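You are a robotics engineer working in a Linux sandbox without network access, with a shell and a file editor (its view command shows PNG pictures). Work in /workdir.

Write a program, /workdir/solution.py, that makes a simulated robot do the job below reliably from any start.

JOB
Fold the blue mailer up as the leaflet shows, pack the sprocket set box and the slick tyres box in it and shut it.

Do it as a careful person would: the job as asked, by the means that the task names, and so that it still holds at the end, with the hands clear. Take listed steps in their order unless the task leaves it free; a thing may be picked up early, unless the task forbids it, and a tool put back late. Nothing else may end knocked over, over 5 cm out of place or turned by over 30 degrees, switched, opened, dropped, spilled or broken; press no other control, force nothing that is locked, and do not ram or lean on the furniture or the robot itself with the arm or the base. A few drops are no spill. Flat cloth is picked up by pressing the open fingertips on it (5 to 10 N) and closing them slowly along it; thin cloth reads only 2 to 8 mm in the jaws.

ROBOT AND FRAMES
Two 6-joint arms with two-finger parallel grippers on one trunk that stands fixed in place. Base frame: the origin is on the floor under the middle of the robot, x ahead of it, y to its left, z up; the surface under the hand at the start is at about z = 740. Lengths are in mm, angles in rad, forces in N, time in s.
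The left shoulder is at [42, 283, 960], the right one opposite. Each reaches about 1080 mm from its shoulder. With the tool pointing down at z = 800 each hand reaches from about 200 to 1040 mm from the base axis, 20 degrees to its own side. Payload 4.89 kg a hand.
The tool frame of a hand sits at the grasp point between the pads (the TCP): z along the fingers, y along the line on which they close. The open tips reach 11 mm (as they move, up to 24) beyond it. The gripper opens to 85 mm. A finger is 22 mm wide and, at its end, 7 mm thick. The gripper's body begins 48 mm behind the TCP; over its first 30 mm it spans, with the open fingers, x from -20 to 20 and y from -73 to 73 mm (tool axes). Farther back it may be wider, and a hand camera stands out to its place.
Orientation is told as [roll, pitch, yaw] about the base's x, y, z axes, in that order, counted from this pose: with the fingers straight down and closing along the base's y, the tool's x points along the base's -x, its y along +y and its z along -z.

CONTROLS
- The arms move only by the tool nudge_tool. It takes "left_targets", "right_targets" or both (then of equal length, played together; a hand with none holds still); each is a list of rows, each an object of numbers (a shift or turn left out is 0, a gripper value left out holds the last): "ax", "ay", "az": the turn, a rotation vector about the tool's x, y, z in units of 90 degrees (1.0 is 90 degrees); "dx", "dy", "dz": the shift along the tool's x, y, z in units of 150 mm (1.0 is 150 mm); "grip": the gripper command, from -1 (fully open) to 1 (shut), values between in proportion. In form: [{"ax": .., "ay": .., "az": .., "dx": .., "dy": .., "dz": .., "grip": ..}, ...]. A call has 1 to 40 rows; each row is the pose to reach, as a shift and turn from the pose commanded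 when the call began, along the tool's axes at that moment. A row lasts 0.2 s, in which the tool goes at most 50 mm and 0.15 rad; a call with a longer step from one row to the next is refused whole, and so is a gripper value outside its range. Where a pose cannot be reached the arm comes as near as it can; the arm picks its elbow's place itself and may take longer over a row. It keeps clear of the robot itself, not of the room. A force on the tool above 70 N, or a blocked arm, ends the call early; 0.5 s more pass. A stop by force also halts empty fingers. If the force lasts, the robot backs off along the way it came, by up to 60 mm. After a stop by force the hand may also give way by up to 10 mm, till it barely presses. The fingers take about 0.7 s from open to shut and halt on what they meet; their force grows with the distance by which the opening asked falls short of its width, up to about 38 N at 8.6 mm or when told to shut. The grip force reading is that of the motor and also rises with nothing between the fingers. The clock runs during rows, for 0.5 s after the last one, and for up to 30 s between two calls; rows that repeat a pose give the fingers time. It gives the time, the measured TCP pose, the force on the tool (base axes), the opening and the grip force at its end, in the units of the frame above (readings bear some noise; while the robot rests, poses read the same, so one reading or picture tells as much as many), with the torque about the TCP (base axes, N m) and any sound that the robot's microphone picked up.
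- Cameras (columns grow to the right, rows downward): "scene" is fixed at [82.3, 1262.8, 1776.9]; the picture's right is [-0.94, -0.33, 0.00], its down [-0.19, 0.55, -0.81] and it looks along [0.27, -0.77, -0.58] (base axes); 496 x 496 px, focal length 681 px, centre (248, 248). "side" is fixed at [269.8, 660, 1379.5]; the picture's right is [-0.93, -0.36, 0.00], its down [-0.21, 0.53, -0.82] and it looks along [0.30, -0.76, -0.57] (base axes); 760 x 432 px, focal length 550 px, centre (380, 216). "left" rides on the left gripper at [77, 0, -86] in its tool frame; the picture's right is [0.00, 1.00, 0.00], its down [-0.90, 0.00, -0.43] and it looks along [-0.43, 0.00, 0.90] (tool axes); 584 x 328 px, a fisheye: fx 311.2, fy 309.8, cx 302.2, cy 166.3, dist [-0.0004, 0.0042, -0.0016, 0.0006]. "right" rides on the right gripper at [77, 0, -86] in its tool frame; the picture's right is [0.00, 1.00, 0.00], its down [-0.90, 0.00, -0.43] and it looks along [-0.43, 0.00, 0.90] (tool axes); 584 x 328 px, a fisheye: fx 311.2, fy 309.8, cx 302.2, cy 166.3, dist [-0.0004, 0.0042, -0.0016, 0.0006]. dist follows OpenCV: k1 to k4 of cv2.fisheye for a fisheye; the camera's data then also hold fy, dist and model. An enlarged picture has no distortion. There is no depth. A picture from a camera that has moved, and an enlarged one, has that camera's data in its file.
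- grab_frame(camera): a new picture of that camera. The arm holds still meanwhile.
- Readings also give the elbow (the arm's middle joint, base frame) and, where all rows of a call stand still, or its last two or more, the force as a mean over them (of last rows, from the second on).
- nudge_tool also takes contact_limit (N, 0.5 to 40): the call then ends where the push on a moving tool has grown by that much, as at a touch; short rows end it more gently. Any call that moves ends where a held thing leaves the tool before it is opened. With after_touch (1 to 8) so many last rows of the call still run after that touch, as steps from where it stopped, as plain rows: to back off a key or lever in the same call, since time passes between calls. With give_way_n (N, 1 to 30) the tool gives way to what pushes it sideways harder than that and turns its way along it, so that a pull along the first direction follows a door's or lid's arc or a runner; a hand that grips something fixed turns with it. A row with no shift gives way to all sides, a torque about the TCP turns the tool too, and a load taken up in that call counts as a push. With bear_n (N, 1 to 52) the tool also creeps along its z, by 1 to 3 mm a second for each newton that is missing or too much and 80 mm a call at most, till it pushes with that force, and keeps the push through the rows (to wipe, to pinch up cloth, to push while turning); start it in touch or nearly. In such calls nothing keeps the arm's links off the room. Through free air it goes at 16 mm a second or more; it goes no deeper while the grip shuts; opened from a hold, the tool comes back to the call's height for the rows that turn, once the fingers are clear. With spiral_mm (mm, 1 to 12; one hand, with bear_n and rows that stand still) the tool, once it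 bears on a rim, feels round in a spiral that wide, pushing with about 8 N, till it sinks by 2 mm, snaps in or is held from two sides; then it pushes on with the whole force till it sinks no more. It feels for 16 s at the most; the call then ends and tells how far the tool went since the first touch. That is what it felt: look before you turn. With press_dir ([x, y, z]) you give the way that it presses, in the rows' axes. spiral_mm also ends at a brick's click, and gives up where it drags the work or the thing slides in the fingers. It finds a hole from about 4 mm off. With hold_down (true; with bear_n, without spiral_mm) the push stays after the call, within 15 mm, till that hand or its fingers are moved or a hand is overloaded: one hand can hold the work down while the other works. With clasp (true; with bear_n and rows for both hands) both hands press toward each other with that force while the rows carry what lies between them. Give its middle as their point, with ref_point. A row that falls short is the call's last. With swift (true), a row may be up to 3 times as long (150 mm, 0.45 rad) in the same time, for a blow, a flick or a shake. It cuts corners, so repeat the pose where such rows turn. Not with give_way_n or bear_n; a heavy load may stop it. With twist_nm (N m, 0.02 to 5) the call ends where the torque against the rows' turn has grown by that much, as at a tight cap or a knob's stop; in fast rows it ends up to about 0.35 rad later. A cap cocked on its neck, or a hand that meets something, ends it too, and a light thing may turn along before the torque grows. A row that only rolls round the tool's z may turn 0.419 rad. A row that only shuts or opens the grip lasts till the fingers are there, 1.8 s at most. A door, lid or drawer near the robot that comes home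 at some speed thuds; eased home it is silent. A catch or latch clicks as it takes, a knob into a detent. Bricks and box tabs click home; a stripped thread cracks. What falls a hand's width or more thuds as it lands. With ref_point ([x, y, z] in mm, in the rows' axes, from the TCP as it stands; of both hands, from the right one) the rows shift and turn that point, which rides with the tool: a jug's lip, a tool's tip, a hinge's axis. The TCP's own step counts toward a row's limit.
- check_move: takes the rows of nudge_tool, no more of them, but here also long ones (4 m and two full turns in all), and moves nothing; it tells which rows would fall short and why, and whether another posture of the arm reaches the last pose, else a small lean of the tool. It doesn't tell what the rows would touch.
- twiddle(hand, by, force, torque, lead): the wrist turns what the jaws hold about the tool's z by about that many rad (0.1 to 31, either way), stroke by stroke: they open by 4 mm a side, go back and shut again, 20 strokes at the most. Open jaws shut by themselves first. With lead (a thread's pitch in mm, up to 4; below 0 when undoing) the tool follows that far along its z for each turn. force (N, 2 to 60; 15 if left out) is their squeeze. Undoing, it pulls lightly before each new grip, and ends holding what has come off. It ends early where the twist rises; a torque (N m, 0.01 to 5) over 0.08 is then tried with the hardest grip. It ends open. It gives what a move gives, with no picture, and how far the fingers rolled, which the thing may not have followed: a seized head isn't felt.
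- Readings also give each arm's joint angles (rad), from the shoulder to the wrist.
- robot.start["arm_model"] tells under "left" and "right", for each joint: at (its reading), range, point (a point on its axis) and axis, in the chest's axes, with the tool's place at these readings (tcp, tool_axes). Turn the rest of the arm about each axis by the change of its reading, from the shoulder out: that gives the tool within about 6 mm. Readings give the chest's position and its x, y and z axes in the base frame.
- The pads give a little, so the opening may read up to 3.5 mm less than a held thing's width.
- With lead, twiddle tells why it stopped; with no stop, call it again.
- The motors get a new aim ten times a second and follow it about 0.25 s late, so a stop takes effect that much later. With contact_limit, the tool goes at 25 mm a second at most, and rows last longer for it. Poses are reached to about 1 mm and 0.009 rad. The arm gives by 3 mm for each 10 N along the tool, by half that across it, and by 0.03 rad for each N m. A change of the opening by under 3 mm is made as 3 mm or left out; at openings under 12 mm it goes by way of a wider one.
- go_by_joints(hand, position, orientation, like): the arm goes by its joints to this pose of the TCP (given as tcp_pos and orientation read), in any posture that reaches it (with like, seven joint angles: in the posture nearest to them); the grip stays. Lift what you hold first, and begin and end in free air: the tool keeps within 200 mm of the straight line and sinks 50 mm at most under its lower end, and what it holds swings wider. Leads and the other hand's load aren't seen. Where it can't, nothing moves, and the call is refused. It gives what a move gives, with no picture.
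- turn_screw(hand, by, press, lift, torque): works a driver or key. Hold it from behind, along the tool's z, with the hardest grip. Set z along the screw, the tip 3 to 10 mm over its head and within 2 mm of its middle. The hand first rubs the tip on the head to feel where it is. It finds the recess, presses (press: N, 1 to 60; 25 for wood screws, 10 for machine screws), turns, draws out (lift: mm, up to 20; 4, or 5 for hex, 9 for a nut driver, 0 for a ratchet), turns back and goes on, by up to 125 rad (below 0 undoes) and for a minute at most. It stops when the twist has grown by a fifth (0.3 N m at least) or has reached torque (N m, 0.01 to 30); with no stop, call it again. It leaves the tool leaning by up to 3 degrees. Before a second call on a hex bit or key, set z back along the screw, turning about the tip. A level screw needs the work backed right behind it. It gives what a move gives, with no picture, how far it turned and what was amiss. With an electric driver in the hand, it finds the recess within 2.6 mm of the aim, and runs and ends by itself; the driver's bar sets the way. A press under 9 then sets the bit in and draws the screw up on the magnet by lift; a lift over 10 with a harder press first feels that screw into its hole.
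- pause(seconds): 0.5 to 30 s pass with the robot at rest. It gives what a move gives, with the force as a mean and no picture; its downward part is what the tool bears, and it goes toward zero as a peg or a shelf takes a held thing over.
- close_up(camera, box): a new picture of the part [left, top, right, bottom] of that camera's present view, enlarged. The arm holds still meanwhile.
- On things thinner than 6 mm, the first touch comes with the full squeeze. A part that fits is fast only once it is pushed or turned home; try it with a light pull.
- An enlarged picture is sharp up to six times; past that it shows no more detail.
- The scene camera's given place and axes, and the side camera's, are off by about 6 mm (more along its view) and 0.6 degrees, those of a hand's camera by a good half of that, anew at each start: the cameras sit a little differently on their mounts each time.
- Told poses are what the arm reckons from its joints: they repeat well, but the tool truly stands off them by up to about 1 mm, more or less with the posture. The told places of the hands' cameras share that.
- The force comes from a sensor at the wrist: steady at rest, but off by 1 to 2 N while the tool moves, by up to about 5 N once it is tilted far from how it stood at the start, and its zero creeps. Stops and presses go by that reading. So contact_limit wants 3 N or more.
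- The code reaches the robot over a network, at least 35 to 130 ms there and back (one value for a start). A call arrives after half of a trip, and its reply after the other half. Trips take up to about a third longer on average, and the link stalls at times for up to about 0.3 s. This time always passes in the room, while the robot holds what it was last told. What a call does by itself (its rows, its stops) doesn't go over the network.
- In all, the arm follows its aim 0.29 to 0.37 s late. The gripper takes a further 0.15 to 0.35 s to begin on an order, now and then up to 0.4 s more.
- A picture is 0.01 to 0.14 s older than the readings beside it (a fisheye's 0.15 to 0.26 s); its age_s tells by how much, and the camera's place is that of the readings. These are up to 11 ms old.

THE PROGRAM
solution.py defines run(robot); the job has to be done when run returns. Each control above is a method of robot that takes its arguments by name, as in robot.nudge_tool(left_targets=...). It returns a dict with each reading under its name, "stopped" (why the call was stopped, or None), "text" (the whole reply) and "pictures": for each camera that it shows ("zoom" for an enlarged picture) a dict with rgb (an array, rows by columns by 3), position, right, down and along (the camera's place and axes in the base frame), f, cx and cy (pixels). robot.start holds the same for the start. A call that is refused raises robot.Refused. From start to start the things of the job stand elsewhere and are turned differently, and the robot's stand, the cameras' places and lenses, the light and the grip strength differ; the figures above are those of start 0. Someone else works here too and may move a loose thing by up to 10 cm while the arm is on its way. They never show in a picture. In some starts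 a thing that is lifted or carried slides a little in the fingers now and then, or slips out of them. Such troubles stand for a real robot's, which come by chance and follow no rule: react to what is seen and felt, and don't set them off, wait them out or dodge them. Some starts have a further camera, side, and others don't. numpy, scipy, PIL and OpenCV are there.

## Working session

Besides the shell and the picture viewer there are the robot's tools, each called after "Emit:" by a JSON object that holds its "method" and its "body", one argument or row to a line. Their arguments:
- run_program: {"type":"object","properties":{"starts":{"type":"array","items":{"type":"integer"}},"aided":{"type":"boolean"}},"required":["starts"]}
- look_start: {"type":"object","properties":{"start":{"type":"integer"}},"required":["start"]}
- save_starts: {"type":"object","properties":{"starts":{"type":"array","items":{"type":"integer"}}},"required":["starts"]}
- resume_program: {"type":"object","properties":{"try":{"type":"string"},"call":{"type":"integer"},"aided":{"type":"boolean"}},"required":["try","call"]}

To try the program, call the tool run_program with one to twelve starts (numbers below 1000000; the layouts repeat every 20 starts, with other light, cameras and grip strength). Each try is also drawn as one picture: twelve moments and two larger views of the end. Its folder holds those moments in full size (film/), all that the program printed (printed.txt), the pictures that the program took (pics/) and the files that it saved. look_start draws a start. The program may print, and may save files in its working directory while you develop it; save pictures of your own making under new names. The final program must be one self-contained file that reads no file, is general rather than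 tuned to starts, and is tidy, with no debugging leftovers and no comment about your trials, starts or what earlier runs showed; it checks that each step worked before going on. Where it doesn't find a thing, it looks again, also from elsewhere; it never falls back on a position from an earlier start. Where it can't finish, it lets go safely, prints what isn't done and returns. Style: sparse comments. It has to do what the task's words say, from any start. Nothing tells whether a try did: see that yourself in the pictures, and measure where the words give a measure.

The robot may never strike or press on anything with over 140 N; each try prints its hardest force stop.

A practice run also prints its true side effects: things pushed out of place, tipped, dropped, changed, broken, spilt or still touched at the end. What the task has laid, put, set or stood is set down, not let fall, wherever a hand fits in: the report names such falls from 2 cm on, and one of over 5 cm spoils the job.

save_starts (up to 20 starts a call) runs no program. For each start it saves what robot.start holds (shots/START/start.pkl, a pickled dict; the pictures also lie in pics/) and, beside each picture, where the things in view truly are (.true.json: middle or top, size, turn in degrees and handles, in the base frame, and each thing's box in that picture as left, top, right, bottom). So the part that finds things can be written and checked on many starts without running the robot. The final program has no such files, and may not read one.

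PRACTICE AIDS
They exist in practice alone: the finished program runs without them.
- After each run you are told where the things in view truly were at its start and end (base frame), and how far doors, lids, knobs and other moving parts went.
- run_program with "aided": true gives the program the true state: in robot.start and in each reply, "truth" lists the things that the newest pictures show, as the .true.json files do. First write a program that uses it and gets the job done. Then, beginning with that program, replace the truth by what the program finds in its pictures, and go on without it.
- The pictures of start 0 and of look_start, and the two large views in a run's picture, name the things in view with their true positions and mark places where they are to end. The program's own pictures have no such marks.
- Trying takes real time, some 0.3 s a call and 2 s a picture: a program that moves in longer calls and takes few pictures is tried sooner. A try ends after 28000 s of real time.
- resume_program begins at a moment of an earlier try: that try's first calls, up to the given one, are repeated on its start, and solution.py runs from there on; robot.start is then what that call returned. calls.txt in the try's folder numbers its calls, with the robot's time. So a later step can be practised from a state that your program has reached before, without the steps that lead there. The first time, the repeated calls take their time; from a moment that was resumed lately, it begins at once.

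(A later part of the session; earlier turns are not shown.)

```bash
cd /workdir; cat runs/056_start120868/log.txt | head -100; ls runs/056_start120868 runs/056_start120868/pics; cat dev/e10.py
```

```text
start #3 t236 L[-165.4 -12.2 50.2] F[2 0 -1] M[-1 1 2] -0 0 FW90 BW71 LFE91 LBE-6 RFE90 RBE87
{'name': 'blue mailer left lid wing', 'centre': [601.0, 98.0, 849.0], 'handles': [[604.0, 121.0, 858.0]], 'moves': 'turns', 'axis': [0.31, 0.0, 0.95], 'pivot': [601.0, 75.0, 847.0], 'now': 0.0, 'shut_open': [90.0, 0.0]} {'name': 'blue mailer back wall', 'centre': [576.0, 3.0, 772.0], 'moves': 'turns', 'axis': [0.0, -1.0, 0.0], 'pivot': [566.0, 2.0, 742.0], 'now': 71.1, 'shut_open': [90.0, 0.0]}
in0 #7 t239 L[-164.9 95.7 70.7] F[2 0 -2] M[-1 1 2] -0 0
in1 #11 t240 L[-140. 95.1 24.7] F[2 0 -1] M[-1 1 1] -0 0
in2 #15 t241 L[-117.4 95.3 20.8] F[1 0 -2] M[-1 1 2] -0 0
e-25 #20 t242 L[-116.3 84.9 21. ] F[2 0 -2] M[-1 1 2] -0 0
e0 #24 t244 L[-118.2 71.1 21.1] F[2 2 -2] M[-1 1 2] -0 0 BW78 LBE1
e25 #28 t245 L[-116.5 58.1 21.4] F[1 1 -2] M[-1 1 2] -0 0 BW86 LBE13
e50 #32 t247 L[-108.1 46.4 21.7] F[1 2 -2] M[-1 1 2] -0 0 BW90 LBE36
e75 #36 t248 L[-96. 39. 21.5] F[-3 2 -1] M[0 2 2] -1 0 LBE64 LLW2
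e100 #40 t250 L[-80.8 16. 21. ] F[1 1 -2] M[0 1 1] -1 0 BW87 LBE95 LLW9
e125 #44 t251 L[-66.4 21. 21.3] F[0 0 -1] M[0 1 2] -1 0 BW83 LBE126
e145 #48 t252 L[-57.2 27.9 20.9] F[1 0 -2] M[0 1 2] -0 0 BW77 LBE146
e160 #52 t254 L[-47.7 35.3 20.6] F[1 -1 -1] M[0 2 2] -0 0 BW72 LBE161
out0 #57 t259 L[-63.6 23.1 20.9] F[2 0 -1] M[-1 1 1] -0 0 LBE131
out1 #61 t260 L[-80.2 15.5 20.8] F[3 1 -2] M[-1 1 2] -0 0 LBE99
out2 #65 t262 L[-94.8 39.2 21.2] F[2 0 -2] M[-1 1 2] -0 0 LBE94
out3 #69 t263 L[-111.8 12.4 23. ] F[2 0 -2] M[-1 1 2] -0 0
out4 #73 t265 L[-164.7 12.7 49.7] F[3 0 -2] M[-1 1 2] -0 0
out5 #77 t267 L[-220. 0.2 109.6] F[3 0 -2] M[-1 1 2] -0 0
runs/056_start120868:
calls.txt
film
film.png
log.txt
pics
printed.txt
replies.pkl
solution.py

runs/056_start120868/pics:
136_scene.json
136_scene.png
137_side.json
137_side.png
138_left.json
138_left.png
140_scene.json
140_scene.png
141_side.json
141_side.png
142_left.json
142_left.png
144_scene.json
144_scene.png
145_side.json
145_side.png
146_left.json
146_left.png
148_scene.json
148_scene.png
149_side.json
149_side.png
150_left.json
150_left.png
151_zoom.json
151_zoom.png
153_scene.json
153_scene.png
154_side.json
154_side.png
155_left.json
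155_left.png
157_scene.json
157_scene.png
158_side.json
158_side.png
159_left.json
159_left.png
161_scene.json
161_scene.png
162_side.json
162_side.png
163_left.json
163_left.png
165_scene.json
165_scene.png
166_side.json
166_side.png
167_left.json
167_left.png
169_scene.json
169_scene.png
170_side.json
170_side.png
171_left.json
171_left.png
173_scene.json
173_scene.png
174_side.json
174_side.png
175_left.json
175_left.png
177_scene.json
177_scene.png
178_side.json
178_side.png
179_left.json
179_left.png
181_scene.json
181_scene.png
182_side.json
182_side.png
183_left.json
183_left.png
185_scene.json
185_scene.png
186_side.json
186_side.png
187_left.json
187_left.png
190_scene.json
190_scene.png
191_side.json
191_side.png
192_left.json
192_left.png
194_scene.json
194_scene.png
195_side.json
195_side.png
196_left.json
196_left.png
198_scene.json
198_scene.png
199_side.json
199_side.png
200_left.json
200_left.png
202_scene.json
202_scene.png
203_side.json
203_side.png
204_left.json
204_left.png
206_scene.json
206_scene.png
207_side.json
207_side.png
208_left.json
208_left.png
210_scene.json
210_scene.png
211_side.json
211_side.png
212_left.json
212_left.png
def run(robot):
    a = Job(Proxy(robot)); a.set_frame((513.3, 0.6, -89.7)); s = -1; h = 'left'
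    a.grip = {'left': 1., 'right': 1.}
    def show(tag):
        a.call('grab_frame', camera='scene'); a.call('grab_frame', camera='side'); a.call('grab_frame', camera='left'); rep(a, tag, 'left')
    show('start'); print(TRUTH.get('left lid wing'), TRUTH.get('back wall'))
    k, wall = 1, TRUTH['back wall']['now'] if 'back wall' in TRUTH else 70
    R, z = lean(s, 53), 21
    cw, sw = cs(wall)
    inward = vec(0, -k * sw, cw)
    def at(angle):
        c, t = cs(angle)
        n = s * U * t - inward * c
        p = vec(s * 80, k * (51.5 + z * cw), 0) + (s * U * c + inward * t) * 34 + n * 1.5 + corner(R, n)
        clear_of_wing = k > 0 > angle
        return (vec(s * 117 if clear_of_wing else p[0], p[1], z),)
    v = at(-50)[0][1]
    for n, p in enumerate([(vec(s * 165, v, 70), R, 1), (vec(s * 140, v, z + 4),), at(-50)]):
        a.go(h, p, step=35); show(f'in{n}')
    a.call('close_up', camera='side', box=[260, 100, 500, 280])
    for d in (-25, 0, 25, 50, 75, 100, 125, 145, 160):
        a.go(h, at(d), step=12); show(f'e{d}')
    a.pause(4)
    for n, p in enumerate([at(130), at(100), at(75), (vec(s * 112, k * 12, z + 2),), (vec(s * 165, k * 12, 50),), (vec(s * 220, 0, 110),)]):
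        a.go(h, p, step=25); show(f'out{n}')
```

```bash
cd /workdir; cp dev/final_053.py solution.py; wc -l dev/*.py | tail -30
```

```text
    16 dev/e1.py
    25 dev/e10.py
    42 dev/e2.py
     7 dev/e3.py
     9 dev/e4.py
    16 dev/e5.py
    23 dev/e6.py
    20 dev/e7.py
    30 dev/e8.py
    11 dev/e9.py
   234 dev/f_job.py
   102 dev/fake.py
  1074 dev/final_043.py
  1071 dev/final_044.py
  1098 dev/final_049.py
  1120 dev/final_053.py
   105 dev/geo.py
    10 dev/hist.py
     6 dev/inj.py
   103 dev/lib0.py
    65 dev/lib1.py
     8 dev/pics.py
    14 dev/raw.py
    38 dev/s1.py
    12 dev/segs.py
    13 dev/sheet.py
     4 dev/sub.py
    87 dev/y_inj.py
    52 dev/z_dbg.py
  6819 total
```

```bash
cd /workdir; cat dev/c_fold.py
```

```text
def lean(s, tilt):
    return aim(90 - 90 * s, tilt)


def astride(s, tilt):
    """Leaning to side s with the jaws closing along v and the camera above."""
    return aim(90 - 90 * s, tilt, -s * U)


def on_panel(hinge, out, angle, radius, R, clear=0):
    """Way point with the shut fingertips on the outer face of a panel that is raised by angle."""
    c, s = cs(angle)
    n = out * s - W * c
    return hinge + (out * c + W * s) * radius + n * (1.5 + clear) + corner(R, n), R, 1


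def holding_side(a):
    """The side to which a hand leans most easily, as the blank lies."""
    turned = a.pose[2] + 90
    if abs(turned) > 75:
        return -int(np.sign(turned))
    return min((-1, 1), key=lambda s: abs(np.linalg.norm((a.origin + a.axes[:, 0] * 255 * s)[:2] - (60, -420 * s)) - 500))


def front_wall(a):
    """One hand holds the base down; the other lifts the wall by friction on its edge and folds it far over."""
    s, raised = holding_side(a), a.angles['front wall']
    hold, h, R = hand(s), hand(-s), lean(s, 0)
    leaning = aim(90 - 90 * s, 48, V if abs(a.pose[2] + 90) > 90 else -V)

    def at(angle, radius, u=52, sink=0):
        c, t = cs(angle)
        return vec(s * u, -62.5 - radius * c - 1.5 * t, floor + 1.5 + radius * t - 1.5 * c - sink), R
    a.go(h, (vec(-s * 60, -150, 260), R, 1))
    a.move({hold: [(vec(s * 70, 28, 130), leaning, 1), (vec(s * 62, 28, 40),)], h: [(vec(0, -150, 140),), (vec(s * 52, -135, 40),)]})
    a.confirm(*HANDS)
    a.press(hold, (s * 62, 28), leaning)
    floor = a.touch_down(h, (s * 52, -100), R, top=3) + .6 if raised < 12 else 0
    if raised < 12:
        a.go(h, (a.aimed(h)[0] + W * 6,), (at(0, 68)[0] + W * 8,), at(0, 68), step=12, dwell=.2)
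        a.go(h, (None,), dwell=1.6, bear_n=13, press_dir=list(V @ R)); rep(a, 'bear', h, hold)
        radius = -62.5 - a.aimed(h)[0][1]
        if abs(radius - 58) > 7:
            raise Trouble("the front wall's edge is not where it was seen")
        a.go(h, *[at(d, radius - d * .02) for d in (1, 3, 6, 12, 24, 36, 48)], step=4, dwell=3); rep(a, 'a48', h)
        a.go(h, at(48, 74), at(26, 76, 45), step=15)
    a.go(h, at(24, 74, 40, 12), at(27, 62.5, 40, 12), at(45, 62.5, 35, 13), at(65, 62.5, 28, 14), at(90, 62.5, 15, 14),
         at(115, 52, -5), at(140, 53, -20), step=11)
    a.go(h, at(152, 53, -20, 4.5), step=4, dwell=5.4); rep(a, 'over', h, hold)
    a.go(h, at(140, 53, -20), at(115, 52, -20), at(90, 50, -20), at(65, 57, -20), (vec(-s * 20, -110, 110),), step=30)
    a.lift_off(hold, 110)
    a.go(h, (vec(-s * 130, -110, 170),))


def pinch_front(a, s, u, R):
    """The hand on side s pinches the front wall at u, with one fingertip on the base."""
    h = hand(s)
    a.go(h, (vec(u + s * 40, -58, 150), R, grip(34)), (vec(u * 1.8, -58, 85),))
    a.confirm(hand(-s))
    a.go(h, (vec(u, -56, 40),), step=15)
    a.touch_down(h, (u, -52), R, 24, 3)
    a.go(h, (a.aimed(h)[0] + vec(0, .5, .5), None, 1), dwell=1); rep(a, 'pinch', h)
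    a.expect_gap(h, 3, 'front wall')


def bear_down(a, h):
    a.go(h, (a.aimed(h)[0] - W * 2.5,))


def leave_front(a, s):
    h = hand(s)
    tip = a.aimed(h)[0]
    a.go(h, (tip + W * 3.5,), (None, None, grip(28)), dwell=.6)
    a.go(h, (tip + vec(0, -4, 10),), (tip + vec(0, -4, 95),), (vec(s * 190, -60, 120), lean(s, 20)))


def square_up(a, s, goal):
    """The hand on side -s carries the blank to the goal by its front wall."""
    h, start = hand(-s), a.pose
    lift = 40 if abs(goal[2] - start[2]) < 45 else 110
    pinch_front(a, -s, 0, astride(-s, 0))
    tip, R = a.aimed(h)

    def at(tilt, height, share):
        foot, tip_up, turn = -51.5 * V, rot(U, tilt), rot(W, (goal[2] - start[2]) * share)
        shift = (goal - start) * vec(1, 1, 0) @ a.axes * share
        return turn @ (tip_up @ (tip - foot) + foot) + shift + W * height, turn @ tip_up @ R
    way = [at(min(26, lift / 3), lift, share) for share in (0, .25, .5, .75, 1)]
    a.go(h, at(8, 15, 0), *way, at(12, 36, 1), step=22, turn=.1, carrying=True)
    a.go(h, at(8, 15, 1), at(0, 0, 1), step=5, contact_limit=14, carrying=True)
    a.set_frame(goal); rep(a, 'down', h)
    leave_front(a, -s)


def crease_back(a, s):
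    """Tips the base up while the back wall is held flat, so that the lid stands off the table."""
    h, hold, hinge = hand(-s), hand(s), vec(0, 51.5, 1.5)
    pinch_front(a, -s, 0, astride(-s, 0))
    tip, R = a.aimed(h)
    foot = vec(0, tip[1], 1.5)

    def at(angle):
        turn = rot(U, -angle * .42)
        return hinge + rot(U, -angle) @ (foot - hinge) + turn @ (tip - foot), turn @ R
    leaning = aim(90 - s * 80, 42, -s * U)
    a.go(hold, (vec(s * 150, 95, 120), leaning, 1), (vec(s * 62, 90, 40),))
    a.press(hold, (s * 58, 89), leaning, newton=32)
    a.go(h, *map(at, range(8, 65, 8)), step=15, dwell=4.6, carrying=True); rep(a, 'tipped', *HANDS)
    a.go(h, *map(at, (56, 48, 40, 34)), step=20, carrying=True)
    a.lift_off(hold, 40)
    a.go(hold, (vec(s * 170, 110, 110),), (vec(s * 220, 200, 80), aim(90 - s * 82, 50)))
    a.go(h, *map(at, (24, 16, 8, 0)), step=5, contact_limit=14, carrying=True); rep(a, 'flat', h)


def back_wall(a, s):
    """The hand on side s gets under the lid and folds the back wall far over; the other holds a side wall down."""
    h, hold, R = hand(s), hand(-s), astride(-s, 45)

    def at(angle, radius, u, az, tilt, clear=0):
        return on_panel(vec(s * u, 51.5, 1.5), V, angle, radius, aim(90 - s * (90 - az), tilt), clear)

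    def go_under():
        a.go(h, (vec(s * 220, 200, 80), aim(90 - s * 82, 50), 1), (vec(s * 110, 226, 15),), (vec(s * 56, 226, 15),),
             at(31, 178, 53, 6, 57, 7), step=25); rep(a, 'under', h)

    def hold_down(above):
        a.go(hold, (vec(-s * 155, 0, 41 + above), R, grip(76)))
        a.press(hold, (-s * 148, 0), R, 76, above=above); rep(a, 'held', hold)
    if a.angles['back wall'] < 14:
        crease_back(a, s)
        go_under()
        leave_front(a, -s)
        hold_down(9)
    else:
        hold_down(60)
        go_under()
    a.go(h, at(40, 175, 55, 10, 62, 6), at(52, 165, 56, 22, 68, 2), step=22); rep(a, 'a52', h)
    a.go(h, at(57, 130, 58, 30, 68), at(64, 100, 58, 34, 66), step=18); rep(a, 'a64', h)
    a.go(h, at(76, 85, 58, 34, 60), at(90, 76, 58, 30, 54), step=18); rep(a, 'a90', *HANDS)
    a.go(h, at(108, 66, 58, 20, 46), at(125, 58, 55, 8, 40), at(153, 54, 52, 0, 36), step=10)
    a.pause(5); rep(a, 'over', *HANDS)
    a.go(h, at(125, 58, 55, 8, 40), at(105, 66, 58, 20, 46), at(86, 76, 64, 28, 54), at(68, 80, 70, 30, 62),
         (vec(s * 150, 105, 90), aim(90 - s * 75, 55)), (vec(s * 210, 60, 110), lean(s, 45)), step=25)
    a.lift_off(hold, 90)


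def ear(a, s, k, wall):
    """Folds in the ear on side s of the front (k = -1) or back (k = 1) wall."""
    h = hand(s)
    R, z = (lean(s, 53), 21) if k > 0 else (lean(s, 20), 33)
    cw, sw = cs(wall)
    inward = vec(0, -k * sw, cw)

    def at(angle):
        c, t = cs(angle)
        n = s * U * t - inward * c
        p = vec(s * 80, k * (51.5 + z * cw), 0) + (s * U * c + inward * t) * 34 + n * 1.5 + corner(R, n)
        clear_of_wing = k > 0 > angle
        return (vec(s * 117 if clear_of_wing else p[0], p[1], z),)
    v = at(-50)[0][1]
    a.go(h, (vec(s * 165, v, 70), R, 1), (vec(s * 140, v, z + 4),), at(-50), step=35)
    a.go(h, *map(at, (-25, 0, 25, 50, 75, 100, 125, 145, 160)), step=12, dwell=4.4); rep(a, 'ear', *HANDS)
    a.go(h, at(130), at(100), at(75), (vec(s * 112, k * 12, z + 2),), (vec(s * 165, k * 12, 50),), step=25)


def ears(a, s):
    pinch_front(a, -s, -s * 20, aim(90 + 90 * s, 20, -s * U))
    bear_down(a, hand(-s))
    ear(a, s, -1, 90)
    ear(a, s, 1, a.angles['back wall'])
    a.go(hand(s), (vec(s * 220, 0, 110),))
    leave_front(a, -s)


def lid_hold(s, wall, lid=0):
    """Pose of the hand that pinches the lid from side s."""
    crease = vec(0, 51.5, 1.5) + rot(U, wall) @ V * 63
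    turn = rot(U, wall + lid - 90)
    return crease + turn @ vec(s * 54, 0, 57.5), turn @ astride(s, 50)


def take_lid(a, s, wall):
    h = hand(s)
    tip, R = lid_hold(s, wall)
    off = V * np.clip(lid_hold(s, a.angles['back wall'], a.angles['lid'])[0][1] - tip[1], -10, 36)
    a.go(h, (tip + off + vec(s * 95, 0, 65), R, -1))
    a.confirm(hand(-s))
    a.go(h, (tip + off,), step=25); rep(a, 'astride', h)
    a.go(h, (tip + off * .3, None, grip(16)), step=6, dwell=.6)
    a.go(h, (tip, None, 1), step=4, dwell=1); rep(a, 'lid', h)
    a.expect_gap(h, 3, 'lid')
    bear_down(a, h)


def stand_lid(a, s, *by_way_of):
    """Holds the back wall upright and the lid leaning back, so that a side wall can pass the ear and the wing."""
    tip, R = lid_hold(s, 88.5, -5)
    a.go(hand(s), *by_way_of, (tip - W * 2.5, R), step=8, turn=.05, carrying=True)


def leave_lid(a, s):
    h = hand(s)
    tip = a.aimed(h)[0]
    a.go(h, (tip + W * 2.5,), (tip + vec(0, 6, 2.5), None, grip(70)), dwell=.6)
    a.go(h, (tip + vec(s * 100, 6, 70),))


def outer_wall(a, s):
    """The hand that holds the lid tips the blank, so that the hand on side s gets under the side wall."""
    h, hold, out = hand(s), hand(-s), s * U
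    rest = a.aimed(hold)
    pivot, tip_up = -out * 213, rot(V, -s * 8)

    def at(angle, tilt, spin):
        c, t = cs(spin)
        return on_panel(vec(s * 83.2, 0, 1.5), out, angle, 108, aim(90 - s * 85, tilt, -V * t - out * c))
    R = at(0, 55, 0)[1]
    a.move({hold: [(tip_up @ (rest[0] - pivot) + pivot + W * 3, tip_up @ rest[1])], h: [(vec(s * 250, 0, 70), R, 1)]},
           step=25, carrying=True); rep(a, 'tip', hold)
    a.go(h, (vec(s * 240, 0, 14),), (vec(s * 196, 0, 14),), step=20)
    stand_lid(a, -s, rest); rep(a, 'down', *HANDS)
    a.go(h, at(18, 55, 0), at(32, 55, 0), at(45, 48, 0), at(60, 36, 25), at(75, 22, 60), at(92, 8, 90), step=16); rep(a, 'a92', *HANDS)


def over(s, outer, gap, z, tilt=0):
    """Way point with the jaws across side wall s, the outer fingertip at u = outer and height z."""
    R, (c, t) = lean(s, tilt), cs(tilt)
    return vec(s * (outer - c * gap / 2), 0, z + t * gap / 2) + R[:, 2] * short(gap), R, grip(gap)


def roll(a, s):
    """One finger rolls the inner wall over the ears."""
    h = hand(s)
    a.go(h, over(s, 94, 0, 112), over(s, 150, 60, 112), step=8)
    a.go(h, over(s, 130, 60, 112), over(s, 112, 60, 98), step=10, dwell=1); rep(a, 'r45', h)
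    a.go(h, over(s, 101, 60, 84), over(s, 96, 60, 66), step=8, dwell=1); rep(a, 'r90', h)


def raise_again(a, s):
    """Stands up a side wall that was rolled before and has sprung open."""
    h = hand(s)
    a.go(h, over(s, 180, 80, 100, 40), over(s, 150, 80, 38, 40))
    a.go(h, over(s, 87, 80, 42, 40), over(s, 89, 55, 56), step=8); rep(a, 'again', *HANDS)


def lock(a, s):
    """The jaws squeeze the inner wall home, and a push from above makes its tab click."""
    h = hand(s)
    clicks, home = a.clicks, over(s, 85, 10, 22)[0]
    for newton in (22, 30):
        a.go(h, over(s, 94, 59, 56), over(s, 86.5, 49.5, 46), over(s, 86, 46, 30), step=7, dwell=2); rep(a, 'down', h)
        a.go(h, over(s, 86, 38, 25), over(s, 86, 29, 22), over(s, 86, 20, 22), over(s, 85.5, 14.5, 22), step=3); rep(a, 'g14', h)
        for z in (0, 3, 6):
            a.go(h, (home + W * z, None, 1), dwell=.6); rep(a, 'squeeze', h)
            if a.gap(h) < 12:
                break
        a.go(h, (None, None, grip(26)), dwell=.6); rep(a, 'open', h)
        a.go(h, (home + W * 60,), (vec(s * 78, 0, 80), None, 1), step=25)
        a.touch_down(h, (s * 78, 0), lean(s, 0), top=66)
        a.go(h, (None,), dwell=2, bear_n=newton); rep(a, 'seat', h)
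        if a.clicks > clicks:
            a.locked.add(s)
            break
        a.go(h, over(s, 78, 0, 90), over(s, 96, 60, 85), step=15, dwell=.6)
    a.go(h, (a.at(h) + W * 30,), (vec(s * 200, -20, 150), lean(s, 15)))


def side_wall(a, s):
    take_lid(a, -s, 87)
    if a.angles[hand(s) + ' wall top'] < 20:
        outer_wall(a, s)
        roll(a, s)
    else:
        stand_lid(a, -s)
        raise_again(a, s)
    lock(a, s)
    leave_lid(a, -s)
```

```bash
cd /workdir; cat dev/a_bot.py; cat dev/geo.py; cat dev/z_dbg.py
```

```text
import re
import numpy as np
import cv2
from scipy.spatial import cKDTree
from scipy.spatial.transform import Rotation

U, V, W = np.eye(3)
HANDS = ('left', 'right')
TABLE_Z = 740.0
TIP = 24.0          # shut fingertips beyond the TCP
UPRIGHT = 5         # lean of the hand that packs a box, in degrees
BOXES = {'sprocket set box': ('yellow', (78, 50, 18)), 'slick tyres box': ('white', (84, 46, 18))}


class Trouble(Exception):
    pass


def vec(*a):
    return np.array(a, float)


def unit(v):
    return np.asarray(v, float) / np.linalg.norm(v)


def rot(axis, deg):
    return Rotation.from_rotvec(unit(axis) * np.radians(deg)).as_matrix()


def cs(deg):
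    return np.cos(np.radians(deg)), np.sin(np.radians(deg))


def hand(s):
    """The hand on side s of the mailer: 1 is the right, -1 the left."""
    return HANDS[int(s > 0)]


def grip(gap):
    return 1 - gap / 42.5


def short(gap):
    """How much the fingertips draw back at this opening."""
    return TIP + 33.1 - np.sqrt(57.5 ** 2 - (gap / 2 - 5.65) ** 2)


def aim(az, tilt, cam=-V):
    """Tool axes of a hand that leans by tilt toward azimuth az, its camera toward cam."""
    (ca, sa), (ct, st) = cs(az), cs(tilt)
    z = -vec(ca * st, sa * st, ct)
    x = unit(cam - z * (z @ cam))
    return np.c_[x, np.cross(z, x), z]


def corner(R, n, gap=0):
    """From the fingertip corner that meets a face with normal n to the tip point."""
    side = np.clip(n @ R / .15, -1, 1)
    return R @ vec(11 * side[0], (7.3 + gap / 2) * side[1], short(gap))


class Arms:
    """Moves the fingertips in a work frame that lies on the table."""

    def __init__(self, robot):
        self.robot, self.read = robot, robot.start
        self.cmd = {h: self.measured(h) for h in HANDS}
        self.grip = {h: float(np.clip(grip(self.read[h + '_finger_gap']), -1, 1)) for h in HANDS}
        self.pressing, self.clicks = set(), 0
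        self.set_frame((0, 0, 0))

    def set_frame(self, pose):
        self.pose = np.array(pose, float)
        self.origin, self.axes = vec(pose[0], pose[1], TABLE_Z), rot(W, pose[2])

    def measured(self, h):
        R = Rotation.from_euler('xyz', self.read[h + '_orientation']).as_matrix() @ np.diag([-1., 1., -1.])
        return np.array(self.read[h + '_tcp_pos'], float), R

    def local(self, p, R):
        return (p + R[:, 2] * TIP - self.origin) @ self.axes, self.axes.T @ R

    def in_base(self, tip, R):
        R = self.axes @ R
        return self.origin + self.axes @ tip - R[:, 2] * TIP, R

    def at(self, h):
        return self.local(*self.measured(h))[0]

    def aimed(self, h):
        return self.local(*self.cmd[h])

    def gap(self, h):
        return self.read[h + '_finger_gap']

    def call(self, name, **args):
        try:
            reply = getattr(self.robot, name)(**args)
        except self.robot.Refused as refusal:
            raise Trouble(str(refusal))
        if 'left_tcp_pos' in reply:
            self.read = reply
        self.clicks += 'click' in reply['text']
        return reply

    def pause(self, seconds):
        self.call('pause', seconds=seconds)

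    def target(self, h, tip, R, g):
        (p0, R0), (p, R) = self.cmd[h], self.in_base(tip, R)
        shift, spin = (p - p0) @ R0 / 150, Rotation.from_matrix(R0.T @ R).as_rotvec() / (np.pi / 2)
        return dict(zip(('dx', 'dy', 'dz', 'ax', 'ay', 'az', 'grip'), map(float, (*shift, *spin, np.clip(g, -1, 1)))))

    def reaches(self, h, *way):
        return 'fall short' not in self.call('check_move', **{h + '_targets': [self.target(h, *point) for point in way]})['text']

    def rows(self, ways, step, turn):
        """Way points (tip, axes, grip; None keeps the last) cut into rows."""
        now = {h: self.aimed(h) + (self.grip[h],) for h in ways}
        rows = {h: [] for h in ways}
        for k in range(max(map(len, ways.values()))):
            legs, n = {}, 1
            for h, way in ways.items():
                point = way[min(k, len(way) - 1)]
                to = [old if new is None else new for old, new in zip(now[h], tuple(point) + (None, None))]
                spin = Rotation.from_matrix(now[h][1].T @ to[1]).as_rotvec()
                n = max(n, np.linalg.norm(to[0] - now[h][0]) / step, np.linalg.norm(spin) / turn)
                legs[h] = to, spin
            n = int(np.ceil(n - 1e-6))
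            for h, (to, spin) in legs.items():
                p, R, g = now[h]
                for f in np.arange(1, n + 1) / n:
                    rows[h].append((p + (to[0] - p) * f, R @ Rotation.from_rotvec(spin * f).as_matrix(), g + (to[2] - g) * f))
                now[h] = to
        return rows

    def move(self, ways, step=40, turn=.13, dwell=0, carrying=False, **options):
        """Plays the ways of one or both hands; True if it ended at a touch that was asked for."""
        rows = {h: r + r[-1:] * round(dwell / .2) for h, r in self.rows(ways, step, turn).items()}
        while any(rows.values()):
            args = {h + '_targets': [self.target(h, *row) for row in r[:40]] for h, r in rows.items()}
            ends = {h: self.in_base(*r[:40][-1][:2]) for h, r in rows.items()}
            reply = self.call('nudge_tool', **args, **options)
            stop, fell_short = reply['stopped'], 'out of reach' in reply['text']
            row = re.search(r'stopped in row (\d+)', reply['text'])
            done = int(row.group(1)) if stop and row else 40
            idle = {h: [self.aimed(h)] for h in HANDS if h not in rows and h not in self.pressing}
            for h in rows:
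                self.grip[h] = rows[h][:done][-1][2]
                self.cmd[h] = ends[h]
                self.pressing.discard(h)
                if 'bear_n' in options:
                    self.cmd[h] = self.measured(h)[0] - .3 * np.array(reply[h + '_ft_force']), ends[h][1]
            if stop or fell_short:
                self.cmd.update({h: self.measured(h) for h in HANDS if h not in self.pressing})
            if fell_short:
                raise Trouble('a pose is out of reach')
            if stop and 'held thing' in stop and not carrying:
                rest = {h: r[done - 1:] for h, r in rows.items()}
                rows = self.rows(rest if options else {**idle, **rest}, max(step, 45), .14)
                continue
            if stop and 'as much as was asked' in stop:
                return True
            if stop:
                raise Trouble(stop)
            rows = {h: r[40:] for h, r in rows.items()}
        return False

    def go(self, h, *way, **options):
        return self.move({h: way}, **options)

    def touch_down(self, h, p, R, gap=0, top=0., above=9):
        """Lowers the fingertips onto a level surface at about z = top; gives the error of that height."""
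        o = corner(R, W, gap)
        tip = vec(p[0], p[1], top + o[2]) + R[:, 2] * short(gap) * vec(1, 1, 0)
        self.go(h, (tip + W * above, R, grip(gap)))
        if not self.go(h, (tip - W * 7,), step=4, contact_limit=4):
            raise Trouble('felt nothing under the fingers')
        rep(self, f'touch{self.at(h)[2] - tip[2]:.1f}')
        return self.at(h)[2] - tip[2]

    def press(self, h, p, R, gap=0, newton=36, top=3., above=9):
        self.touch_down(h, p, R, gap, top, above)
        self.go(h, (None,), dwell=.6, bear_n=newton, hold_down=True, press_dir=list(-W @ R))
        self.pressing.add(h)

    def lift_off(self, h, height=35):
        self.cmd[h] = self.measured(h)[0] - .3 * np.array(self.read[h + '_ft_force']), self.cmd[h][1]
        self.go(h, (self.aimed(h)[0] + W * height,), step=18)

    def let_go(self):
        """Sets down and lets go of what the hands hold, and draws them back and up."""
        for h in sorted(HANDS, key=lambda h: h in self.pressing):
            try:
                tip, R = self.local(*self.measured(h))
                if self.gap(h) > 1.5 and self.grip[h] > grip(self.gap(h) - 1.5):
                    self.go(h, (tip, R), (vec(tip[0], tip[1], -5),), step=5, contact_limit=4)
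                    tip = self.at(h)
                    self.go(h, (tip + W,), (None, None, grip(min(85, self.gap(h) + 18))), dwell=.6)
                if tip[2] < 240:
                    back = tip - R[:, 2] * 85
                    self.go(h, (back, R), (vec(back[0], back[1], max(back[2], 240)),), step=20)
            except Trouble as trouble:
                print(f'The {h} hand could not draw back: {trouble}')
import numpy as np, cv2, pickle
from scipy.spatial.transform import Rotation as Rot
A=lambda *a: np.array(a,float)
def rt(axis,deg): a=np.array(axis,float); return Rot.from_rotvec(a/np.linalg.norm(a)*np.radians(deg)).as_matrix()
def box(c,h,R=np.eye(3)): return np.array([np.array(c,float)+R@(np.array(h)*[i,j,k]) for i in(-1,1) for j in(-1,1) for k in(-1,1)])
def cyl(a,b,r,n=12):
    a=np.array(a,float);b=np.array(b,float);d=(b-a)/np.linalg.norm(b-a);e=np.cross(d,[.3,.5,.81]);e/=np.linalg.norm(e);f=np.cross(d,e)
    ring=np.array([r*(np.cos(t)*e+np.sin(t)*f) for t in np.arange(n)*2*np.pi/n]); return np.vstack([a+ring,b+ring])
def slab(yz,hx,r=0):
    o=[(0,0)] if r==0 else [(r*np.cos(t),r*np.sin(t)) for t in np.arange(8)*np.pi/4]
    return np.array([(x,y+a,z+b) for y,z in yz for a,b in o for x in(-hx,hx)])
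def hand(gap):
    """convex parts in the tool frame"""
    y=gap/2-5.65; z=np.sqrt(57.5**2-y*y); J=A(13.2+y,-77.5+z); tip=z-33.1; K=J+A(18,-6.5)
    t=0.8*(85.3-gap)/85.3; D=A(30.6+31.5*np.cos(t)+3.76*np.sin(t),-83.5+31.5*np.sin(t)-3.76*np.cos(t))
    P={}
    for s,n in((1,'+'),(-1,'-')):
        m=A(1,s,1)
        P['pad'+n]=slab([(gap/2,tip),(gap/2+7.3,tip),(gap/2,tip-37.5),(gap/2+7.3,tip-37.5)],11)*m
        P['fol'+n]=np.vstack([slab([J,K],13.5,5.5),slab([(gap/2+7.3,tip-30),(gap/2+3,tip-37)],9)])*m
        P['spr'+n]=slab([J,(13.2,-77.5)],19.5,5.5)*m
        P['cou'+n]=slab([K,D],13,6)*m
        P['drv'+n]=slab([D,(30.6,-83.5)],12,7)*m
    P['palm']=np.vstack([box((0,0,-77),(20,38,8)),cyl((0,0,-90),(0,0,-94),37)])
    P['body']=cyl((0,0,-92),(0,0,-142),38)
    P['ft']=cyl((0,0,-142),(0,0,-190),39)
    P['cam']=box((82,0,-97),(12,12,12),rt((0,1,0),-25.5))
    P['stalk']=cyl((35,0,-119),(75,0,-100),6)
    P['plug']=box((-45,0,-103),(8,14,15))
    return P
def arm(model,q):
    """joint points and tool pose for joint angles q (7)"""
    pts=np.array(model['point'],float); ax=np.array(model['axis'],float); tcp=np.array(model['tcp'],float); T=np.array(model['tool_axes'],float).T
    for i in range(7):
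        if i==2: continue
        R=Rot.from_rotvec(ax[i]*(q[i]-model['at'][i])).as_matrix(); o=pts[i].copy()
        pts[i+1:]=(pts[i+1:]-o)@R.T+o; ax[i+1:]=ax[i+1:]@R.T; tcp=R@(tcp-o)+o; T=R@T
    return pts+[0,0,960],ax,tcp+[0,0,960],T
def ik(model,p,R,q):
    q=np.array(q,float)
    for _ in range(60):
        pts,ax,t,T=arm(model,q); e=np.r_[p-t,200*Rot.from_matrix(R@T.T).as_rotvec()]
        if np.abs(e).max()<.05: break
        J=np.array([np.r_[np.cross(ax[i],t-pts[i]),200*ax[i]] for i in range(7)]).T
        d=J.T@np.linalg.solve(J@J.T+25*np.eye(6),e); q+=d*min(1,.3/np.abs(d).max())
    return q,np.abs(e).max()
def links(model,q):
    p,ax,t,T=arm(model,q); h=-T[:,2]; wc=t+h*242; m=(p[5]-wc)/100; n=(p[4]-p[5])/127
    return {'w3':cyl(wc-h*60,wc+h*58,42),'w2':cyl(wc,p[5]+m*58,42),'w1':cyl(p[5],p[4]+n*55,42),'fore':cyl(p[4],p[3],46),'elbow':cyl(p[3]+n*65,p[3]-n*190,60)}
def poly(pts): return np.array([(u,v,z) for u,v in pts for z in(0,3)],float)
def rect(u0,u1,v0,v1): return [(u0,v0),(u1,v0),(u1,v1),(u0,v1)]
def mailer(**a):
    P={}; I=(np.eye(3),np.zeros(3))
    def hinge(par,piv,axis,deg):
        R=rt(axis,deg); o=A(piv[0],piv[1],1.5); return par[0]@R,par[0]@(o-R@o)+par[1]
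    def add(n,T,pts): P[n]=poly(pts)@T[0].T+T[1]
    g=lambda k:a.get(k,0)
    add('base',I,rect(-83,83,-51.5,51.5))
    F=hinge(I,(0,-51.5),(-1,0,0),g('FW')); add('FW',F,rect(-80.5,80.5,-114,-51.5))
    B=hinge(I,(0,51.5),(1,0,0),g('BW')); add('BW',B,rect(-80.5,80.5,51.5,114.5))
    L=hinge(B,(0,114.5),(1,0,0),g('L')); add('L',L,rect(-72,72,114.5,214))
    T=hinge(L,(0,214),(1,0,0),g('TF')); add('TF',T,[(-67,214),(67,214),(67,250),(61,264),(47,270),(-47,270),(-61,264),(-67,250)])
    for s,n in((1,'R'),(-1,'L')):
        m=lambda pts,k=1:[(s*u,k*v) for u,v in pts]; ax=(0,-s,0)
        ear=[(80,54.5),(123,54.5),(127,59),(127,96),(102,111),(80,112)]
        add(n+'FE',hinge(F,(s*80,0),ax,g(n+'FE')),m(ear,-1)); add(n+'BE',hinge(B,(s*80,0),ax,g(n+'BE')),m(ear))
        add(n+'LW',hinge(L,(s*72,0),ax,g(n+'LW')),m([(72,117),(82,119),(95,126),(110,140),(125,159),(125,188),(72,207)]))
        O=hinge(I,(s*83.2,0),ax,g(n+'OW')); add(n+'OW',O,m(rect(83.2,146.3,-53,53)))
        Tp=hinge(O,(s*146.3,0),ax,g(n+'WT')); add(n+'WT',Tp,m(rect(146.3,153,-49,49)))
        add(n+'IW',hinge(Tp,(s*153,0),ax,g(n+'IW')),m([(153,-49),(213.7,-45.5),(217,-9),(217,9),(213.7,45.5),(153,49)]))
    return P
def dist(a,b,it=40):
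    """GJK-like (Frank-Wolfe/Gilbert) distance of two convex point sets; <=0.3 means touching"""
    x=a.mean(0)-b.mean(0); lo=0
    for _ in range(it):
        n=np.linalg.norm(x)
        if n<.2: return 0.
        s=a[np.argmin(a@x)]-b[np.argmax(b@x)]; lo=max(lo,s@x/n)
        if n-lo<.3: break
        d=s-x; x=x+d*np.clip(-(x@d)/(d@d),0,1)
    return lo
def nearest(P,Q,lim=25,skip=()):
    out=[]
    for k,a in P.items():
        for l,b in Q.items():
            if np.max(np.maximum(a.min(0)-b.max(0),b.min(0)-a.max(0)))>lim or (k[:3],l) in skip: continue
            d=dist(a,b,150)
            if d<lim: out.append((round(d),k,l))
    return sorted(out)
def draw(parts,az,el,c=(0,0,80),s=1.4,size=560):
    from scipy.spatial import ConvexHull
    R=rt((1,0,0),el-90)@rt((0,0,1),-az); im=np.full((size,size,3),235,np.uint8); zb=np.full((size,size),-1e9)
    for v,col in parts:
        q=(v-c)@R.T; H=ConvexHull(q,qhull_options='QJ'); xy=np.c_[size/2+q[:,0]*s,size/2-q[:,1]*s]
        for f,e in zip(H.simplices,H.equations):
            if e[2]<=1e-3: continue
            m=np.zeros((size,size),np.uint8); cv2.fillConvexPoly(m,np.round(xy[f]).astype(np.int32),1); yy,xx=np.nonzero(m)
            z=np.clip(-(e[0]*(xx-size/2)/s+e[1]*(size/2-yy)/s+e[3])/e[2],q[f,2].min(),q[f,2].max()); k=z>zb[yy,xx]; zb[yy[k],xx[k]]=z[k]
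            im[yy[k],xx[k]]=np.array(col)*(.45+.55*max(0,e[:3]@A(.35,.5,.79)))
    return im

def placed(tip,R,gap=0):
    o=np.array(tip,float)-R[:,2]*24
    return {k:v@R.T+o for k,v in hand(gap).items()}
TABLE={'table':box((0,0,-10),(600,600,10))}


import time, builtins, pickle
np.set_printoptions(precision=1, suppress=True, linewidth=200)
LOG = open('log.txt', 'w'); TRUTH = {}; NC = [0]; QUIET = [False]; LAST = {}; RESUME = None; STOP = None
def print(*a):
    if QUIET[0]: return
    LOG.write(' '.join(' '.join(str(x) for x in a).replace('[ ', '[').replace('[ ', '[').split()) + '\n'); LOG.flush()
def upd(r):
    for t in r.get('truth', []) or []: TRUTH[t['name'].replace('blue mailer ', '')] = t
ab = lambda k: ''.join(w[0] for w in k.split()).upper()
def ang():
    ks = ['front wall', 'back wall', 'lid', 'tuck flap'] + [a + ' ' + b for a in ('left', 'right') for b in ('front ear', 'back ear', 'outer wall', 'wall top', 'inner wall', 'lid wing')]
    o = []
    for k in ks:
        if k in TRUTH and abs(TRUTH[k]['now'] - LAST.get(k, 0)) > 1.4: o.append(f"{ab(k)}{TRUTH[k]['now']:.0f}"); LAST[k] = TRUTH[k]['now']
    return ' '.join(o)
def rep(a, tag, *hs):
    m = TRUTH.get('blue mailer'); t = f"{tag} #{NC[0]} t{a.read['time_s']:.0f}"
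    for h in hs: t += f" {h[0].upper()}{a.at(h)} F{(np.array(a.read[h + "_ft_force"]) @ a.axes).round().astype(int)}" + (f" g{a.gap(h):.1f}" if a.gap(h) > 1 else '')
    if m: t += f" M{((np.array(m['centre']) - a.origin) @ a.axes).round().astype(int)} {(m['yaw'] - a.pose[2] + 180) % 360 - 180:.0f} {m['tilt']} " + ang()
    print(t)
def seen(a, fits, best):
    area, share, pose, angles = fits[best]; m = TRUTH.get('blue mailer')
    t = f"  see {best} {area:.0f} {share:.2f} {[round(f[0] - area) for f in fits if f is not fits[best]] or ''} {pose}"
    if m: t += f" err{vec(*(pose[:2] - m['centre'][:2]), (pose[2] - m['yaw'] + 180) % 360 - 180)}"
    print(t, *[f"{ab(k)}{angles[k]:.0f}" + (f"/{TRUTH[k]['now']:.0f}" if k in TRUTH else '') for k in ('front wall', 'back wall', 'lid', 'tuck flap') if k in angles])
def boxerr(a, name):
    p, m = a.boxes[name], TRUTH.get(name)
    print('  box', p, f"err{vec(*(p[:2] - m['centre'][:2]), (p[2] - m['yaw'] + 90) % 180 - 90)}" if m else '')
class Halt(BaseException): pass
class Proxy:
    def __init__(s, robot):
        s.r, s.old, s.n = robot, [], 0
        if RESUME:
            with open(f'/workdir/runs/{RESUME[0]}/replies.pkl', 'rb') as f: s.old = [pickle.load(f) for _ in range(RESUME[1] + 1)]
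        s.start = s.old[0] if s.old else robot.start; s.Refused = robot.Refused
        s.f = open('replies.pkl', 'wb'); pickle.dump(s.start, s.f); upd(s.start)
    def __getattr__(s, name):
        def f(**k):
            if STOP and s.n >= STOP: raise Halt()
            s.n += 1; NC[0] = s.n; QUIET[0] = s.n < len(s.old) - 1
            r = s.old[s.n] if s.n < len(s.old) else getattr(s.r, name)(**k)
            pickle.dump(r, s.f); s.f.flush(); upd(r)
            x = [l for l in r['text'].split('\n') if not l.startswith(('stops so far', 'time_s', 'left_', 'right_', 'chest', 'left joints', 'right joints')) and 'as much as was asked' not in l and l.strip()]
            if x and name not in ('close_up', 'grab_frame'): print('   !', s.n, str(x)[:90])
            return r
        return f
_run = run
def run(robot):
    try: _run(Proxy(robot))
    except Halt: pass
```

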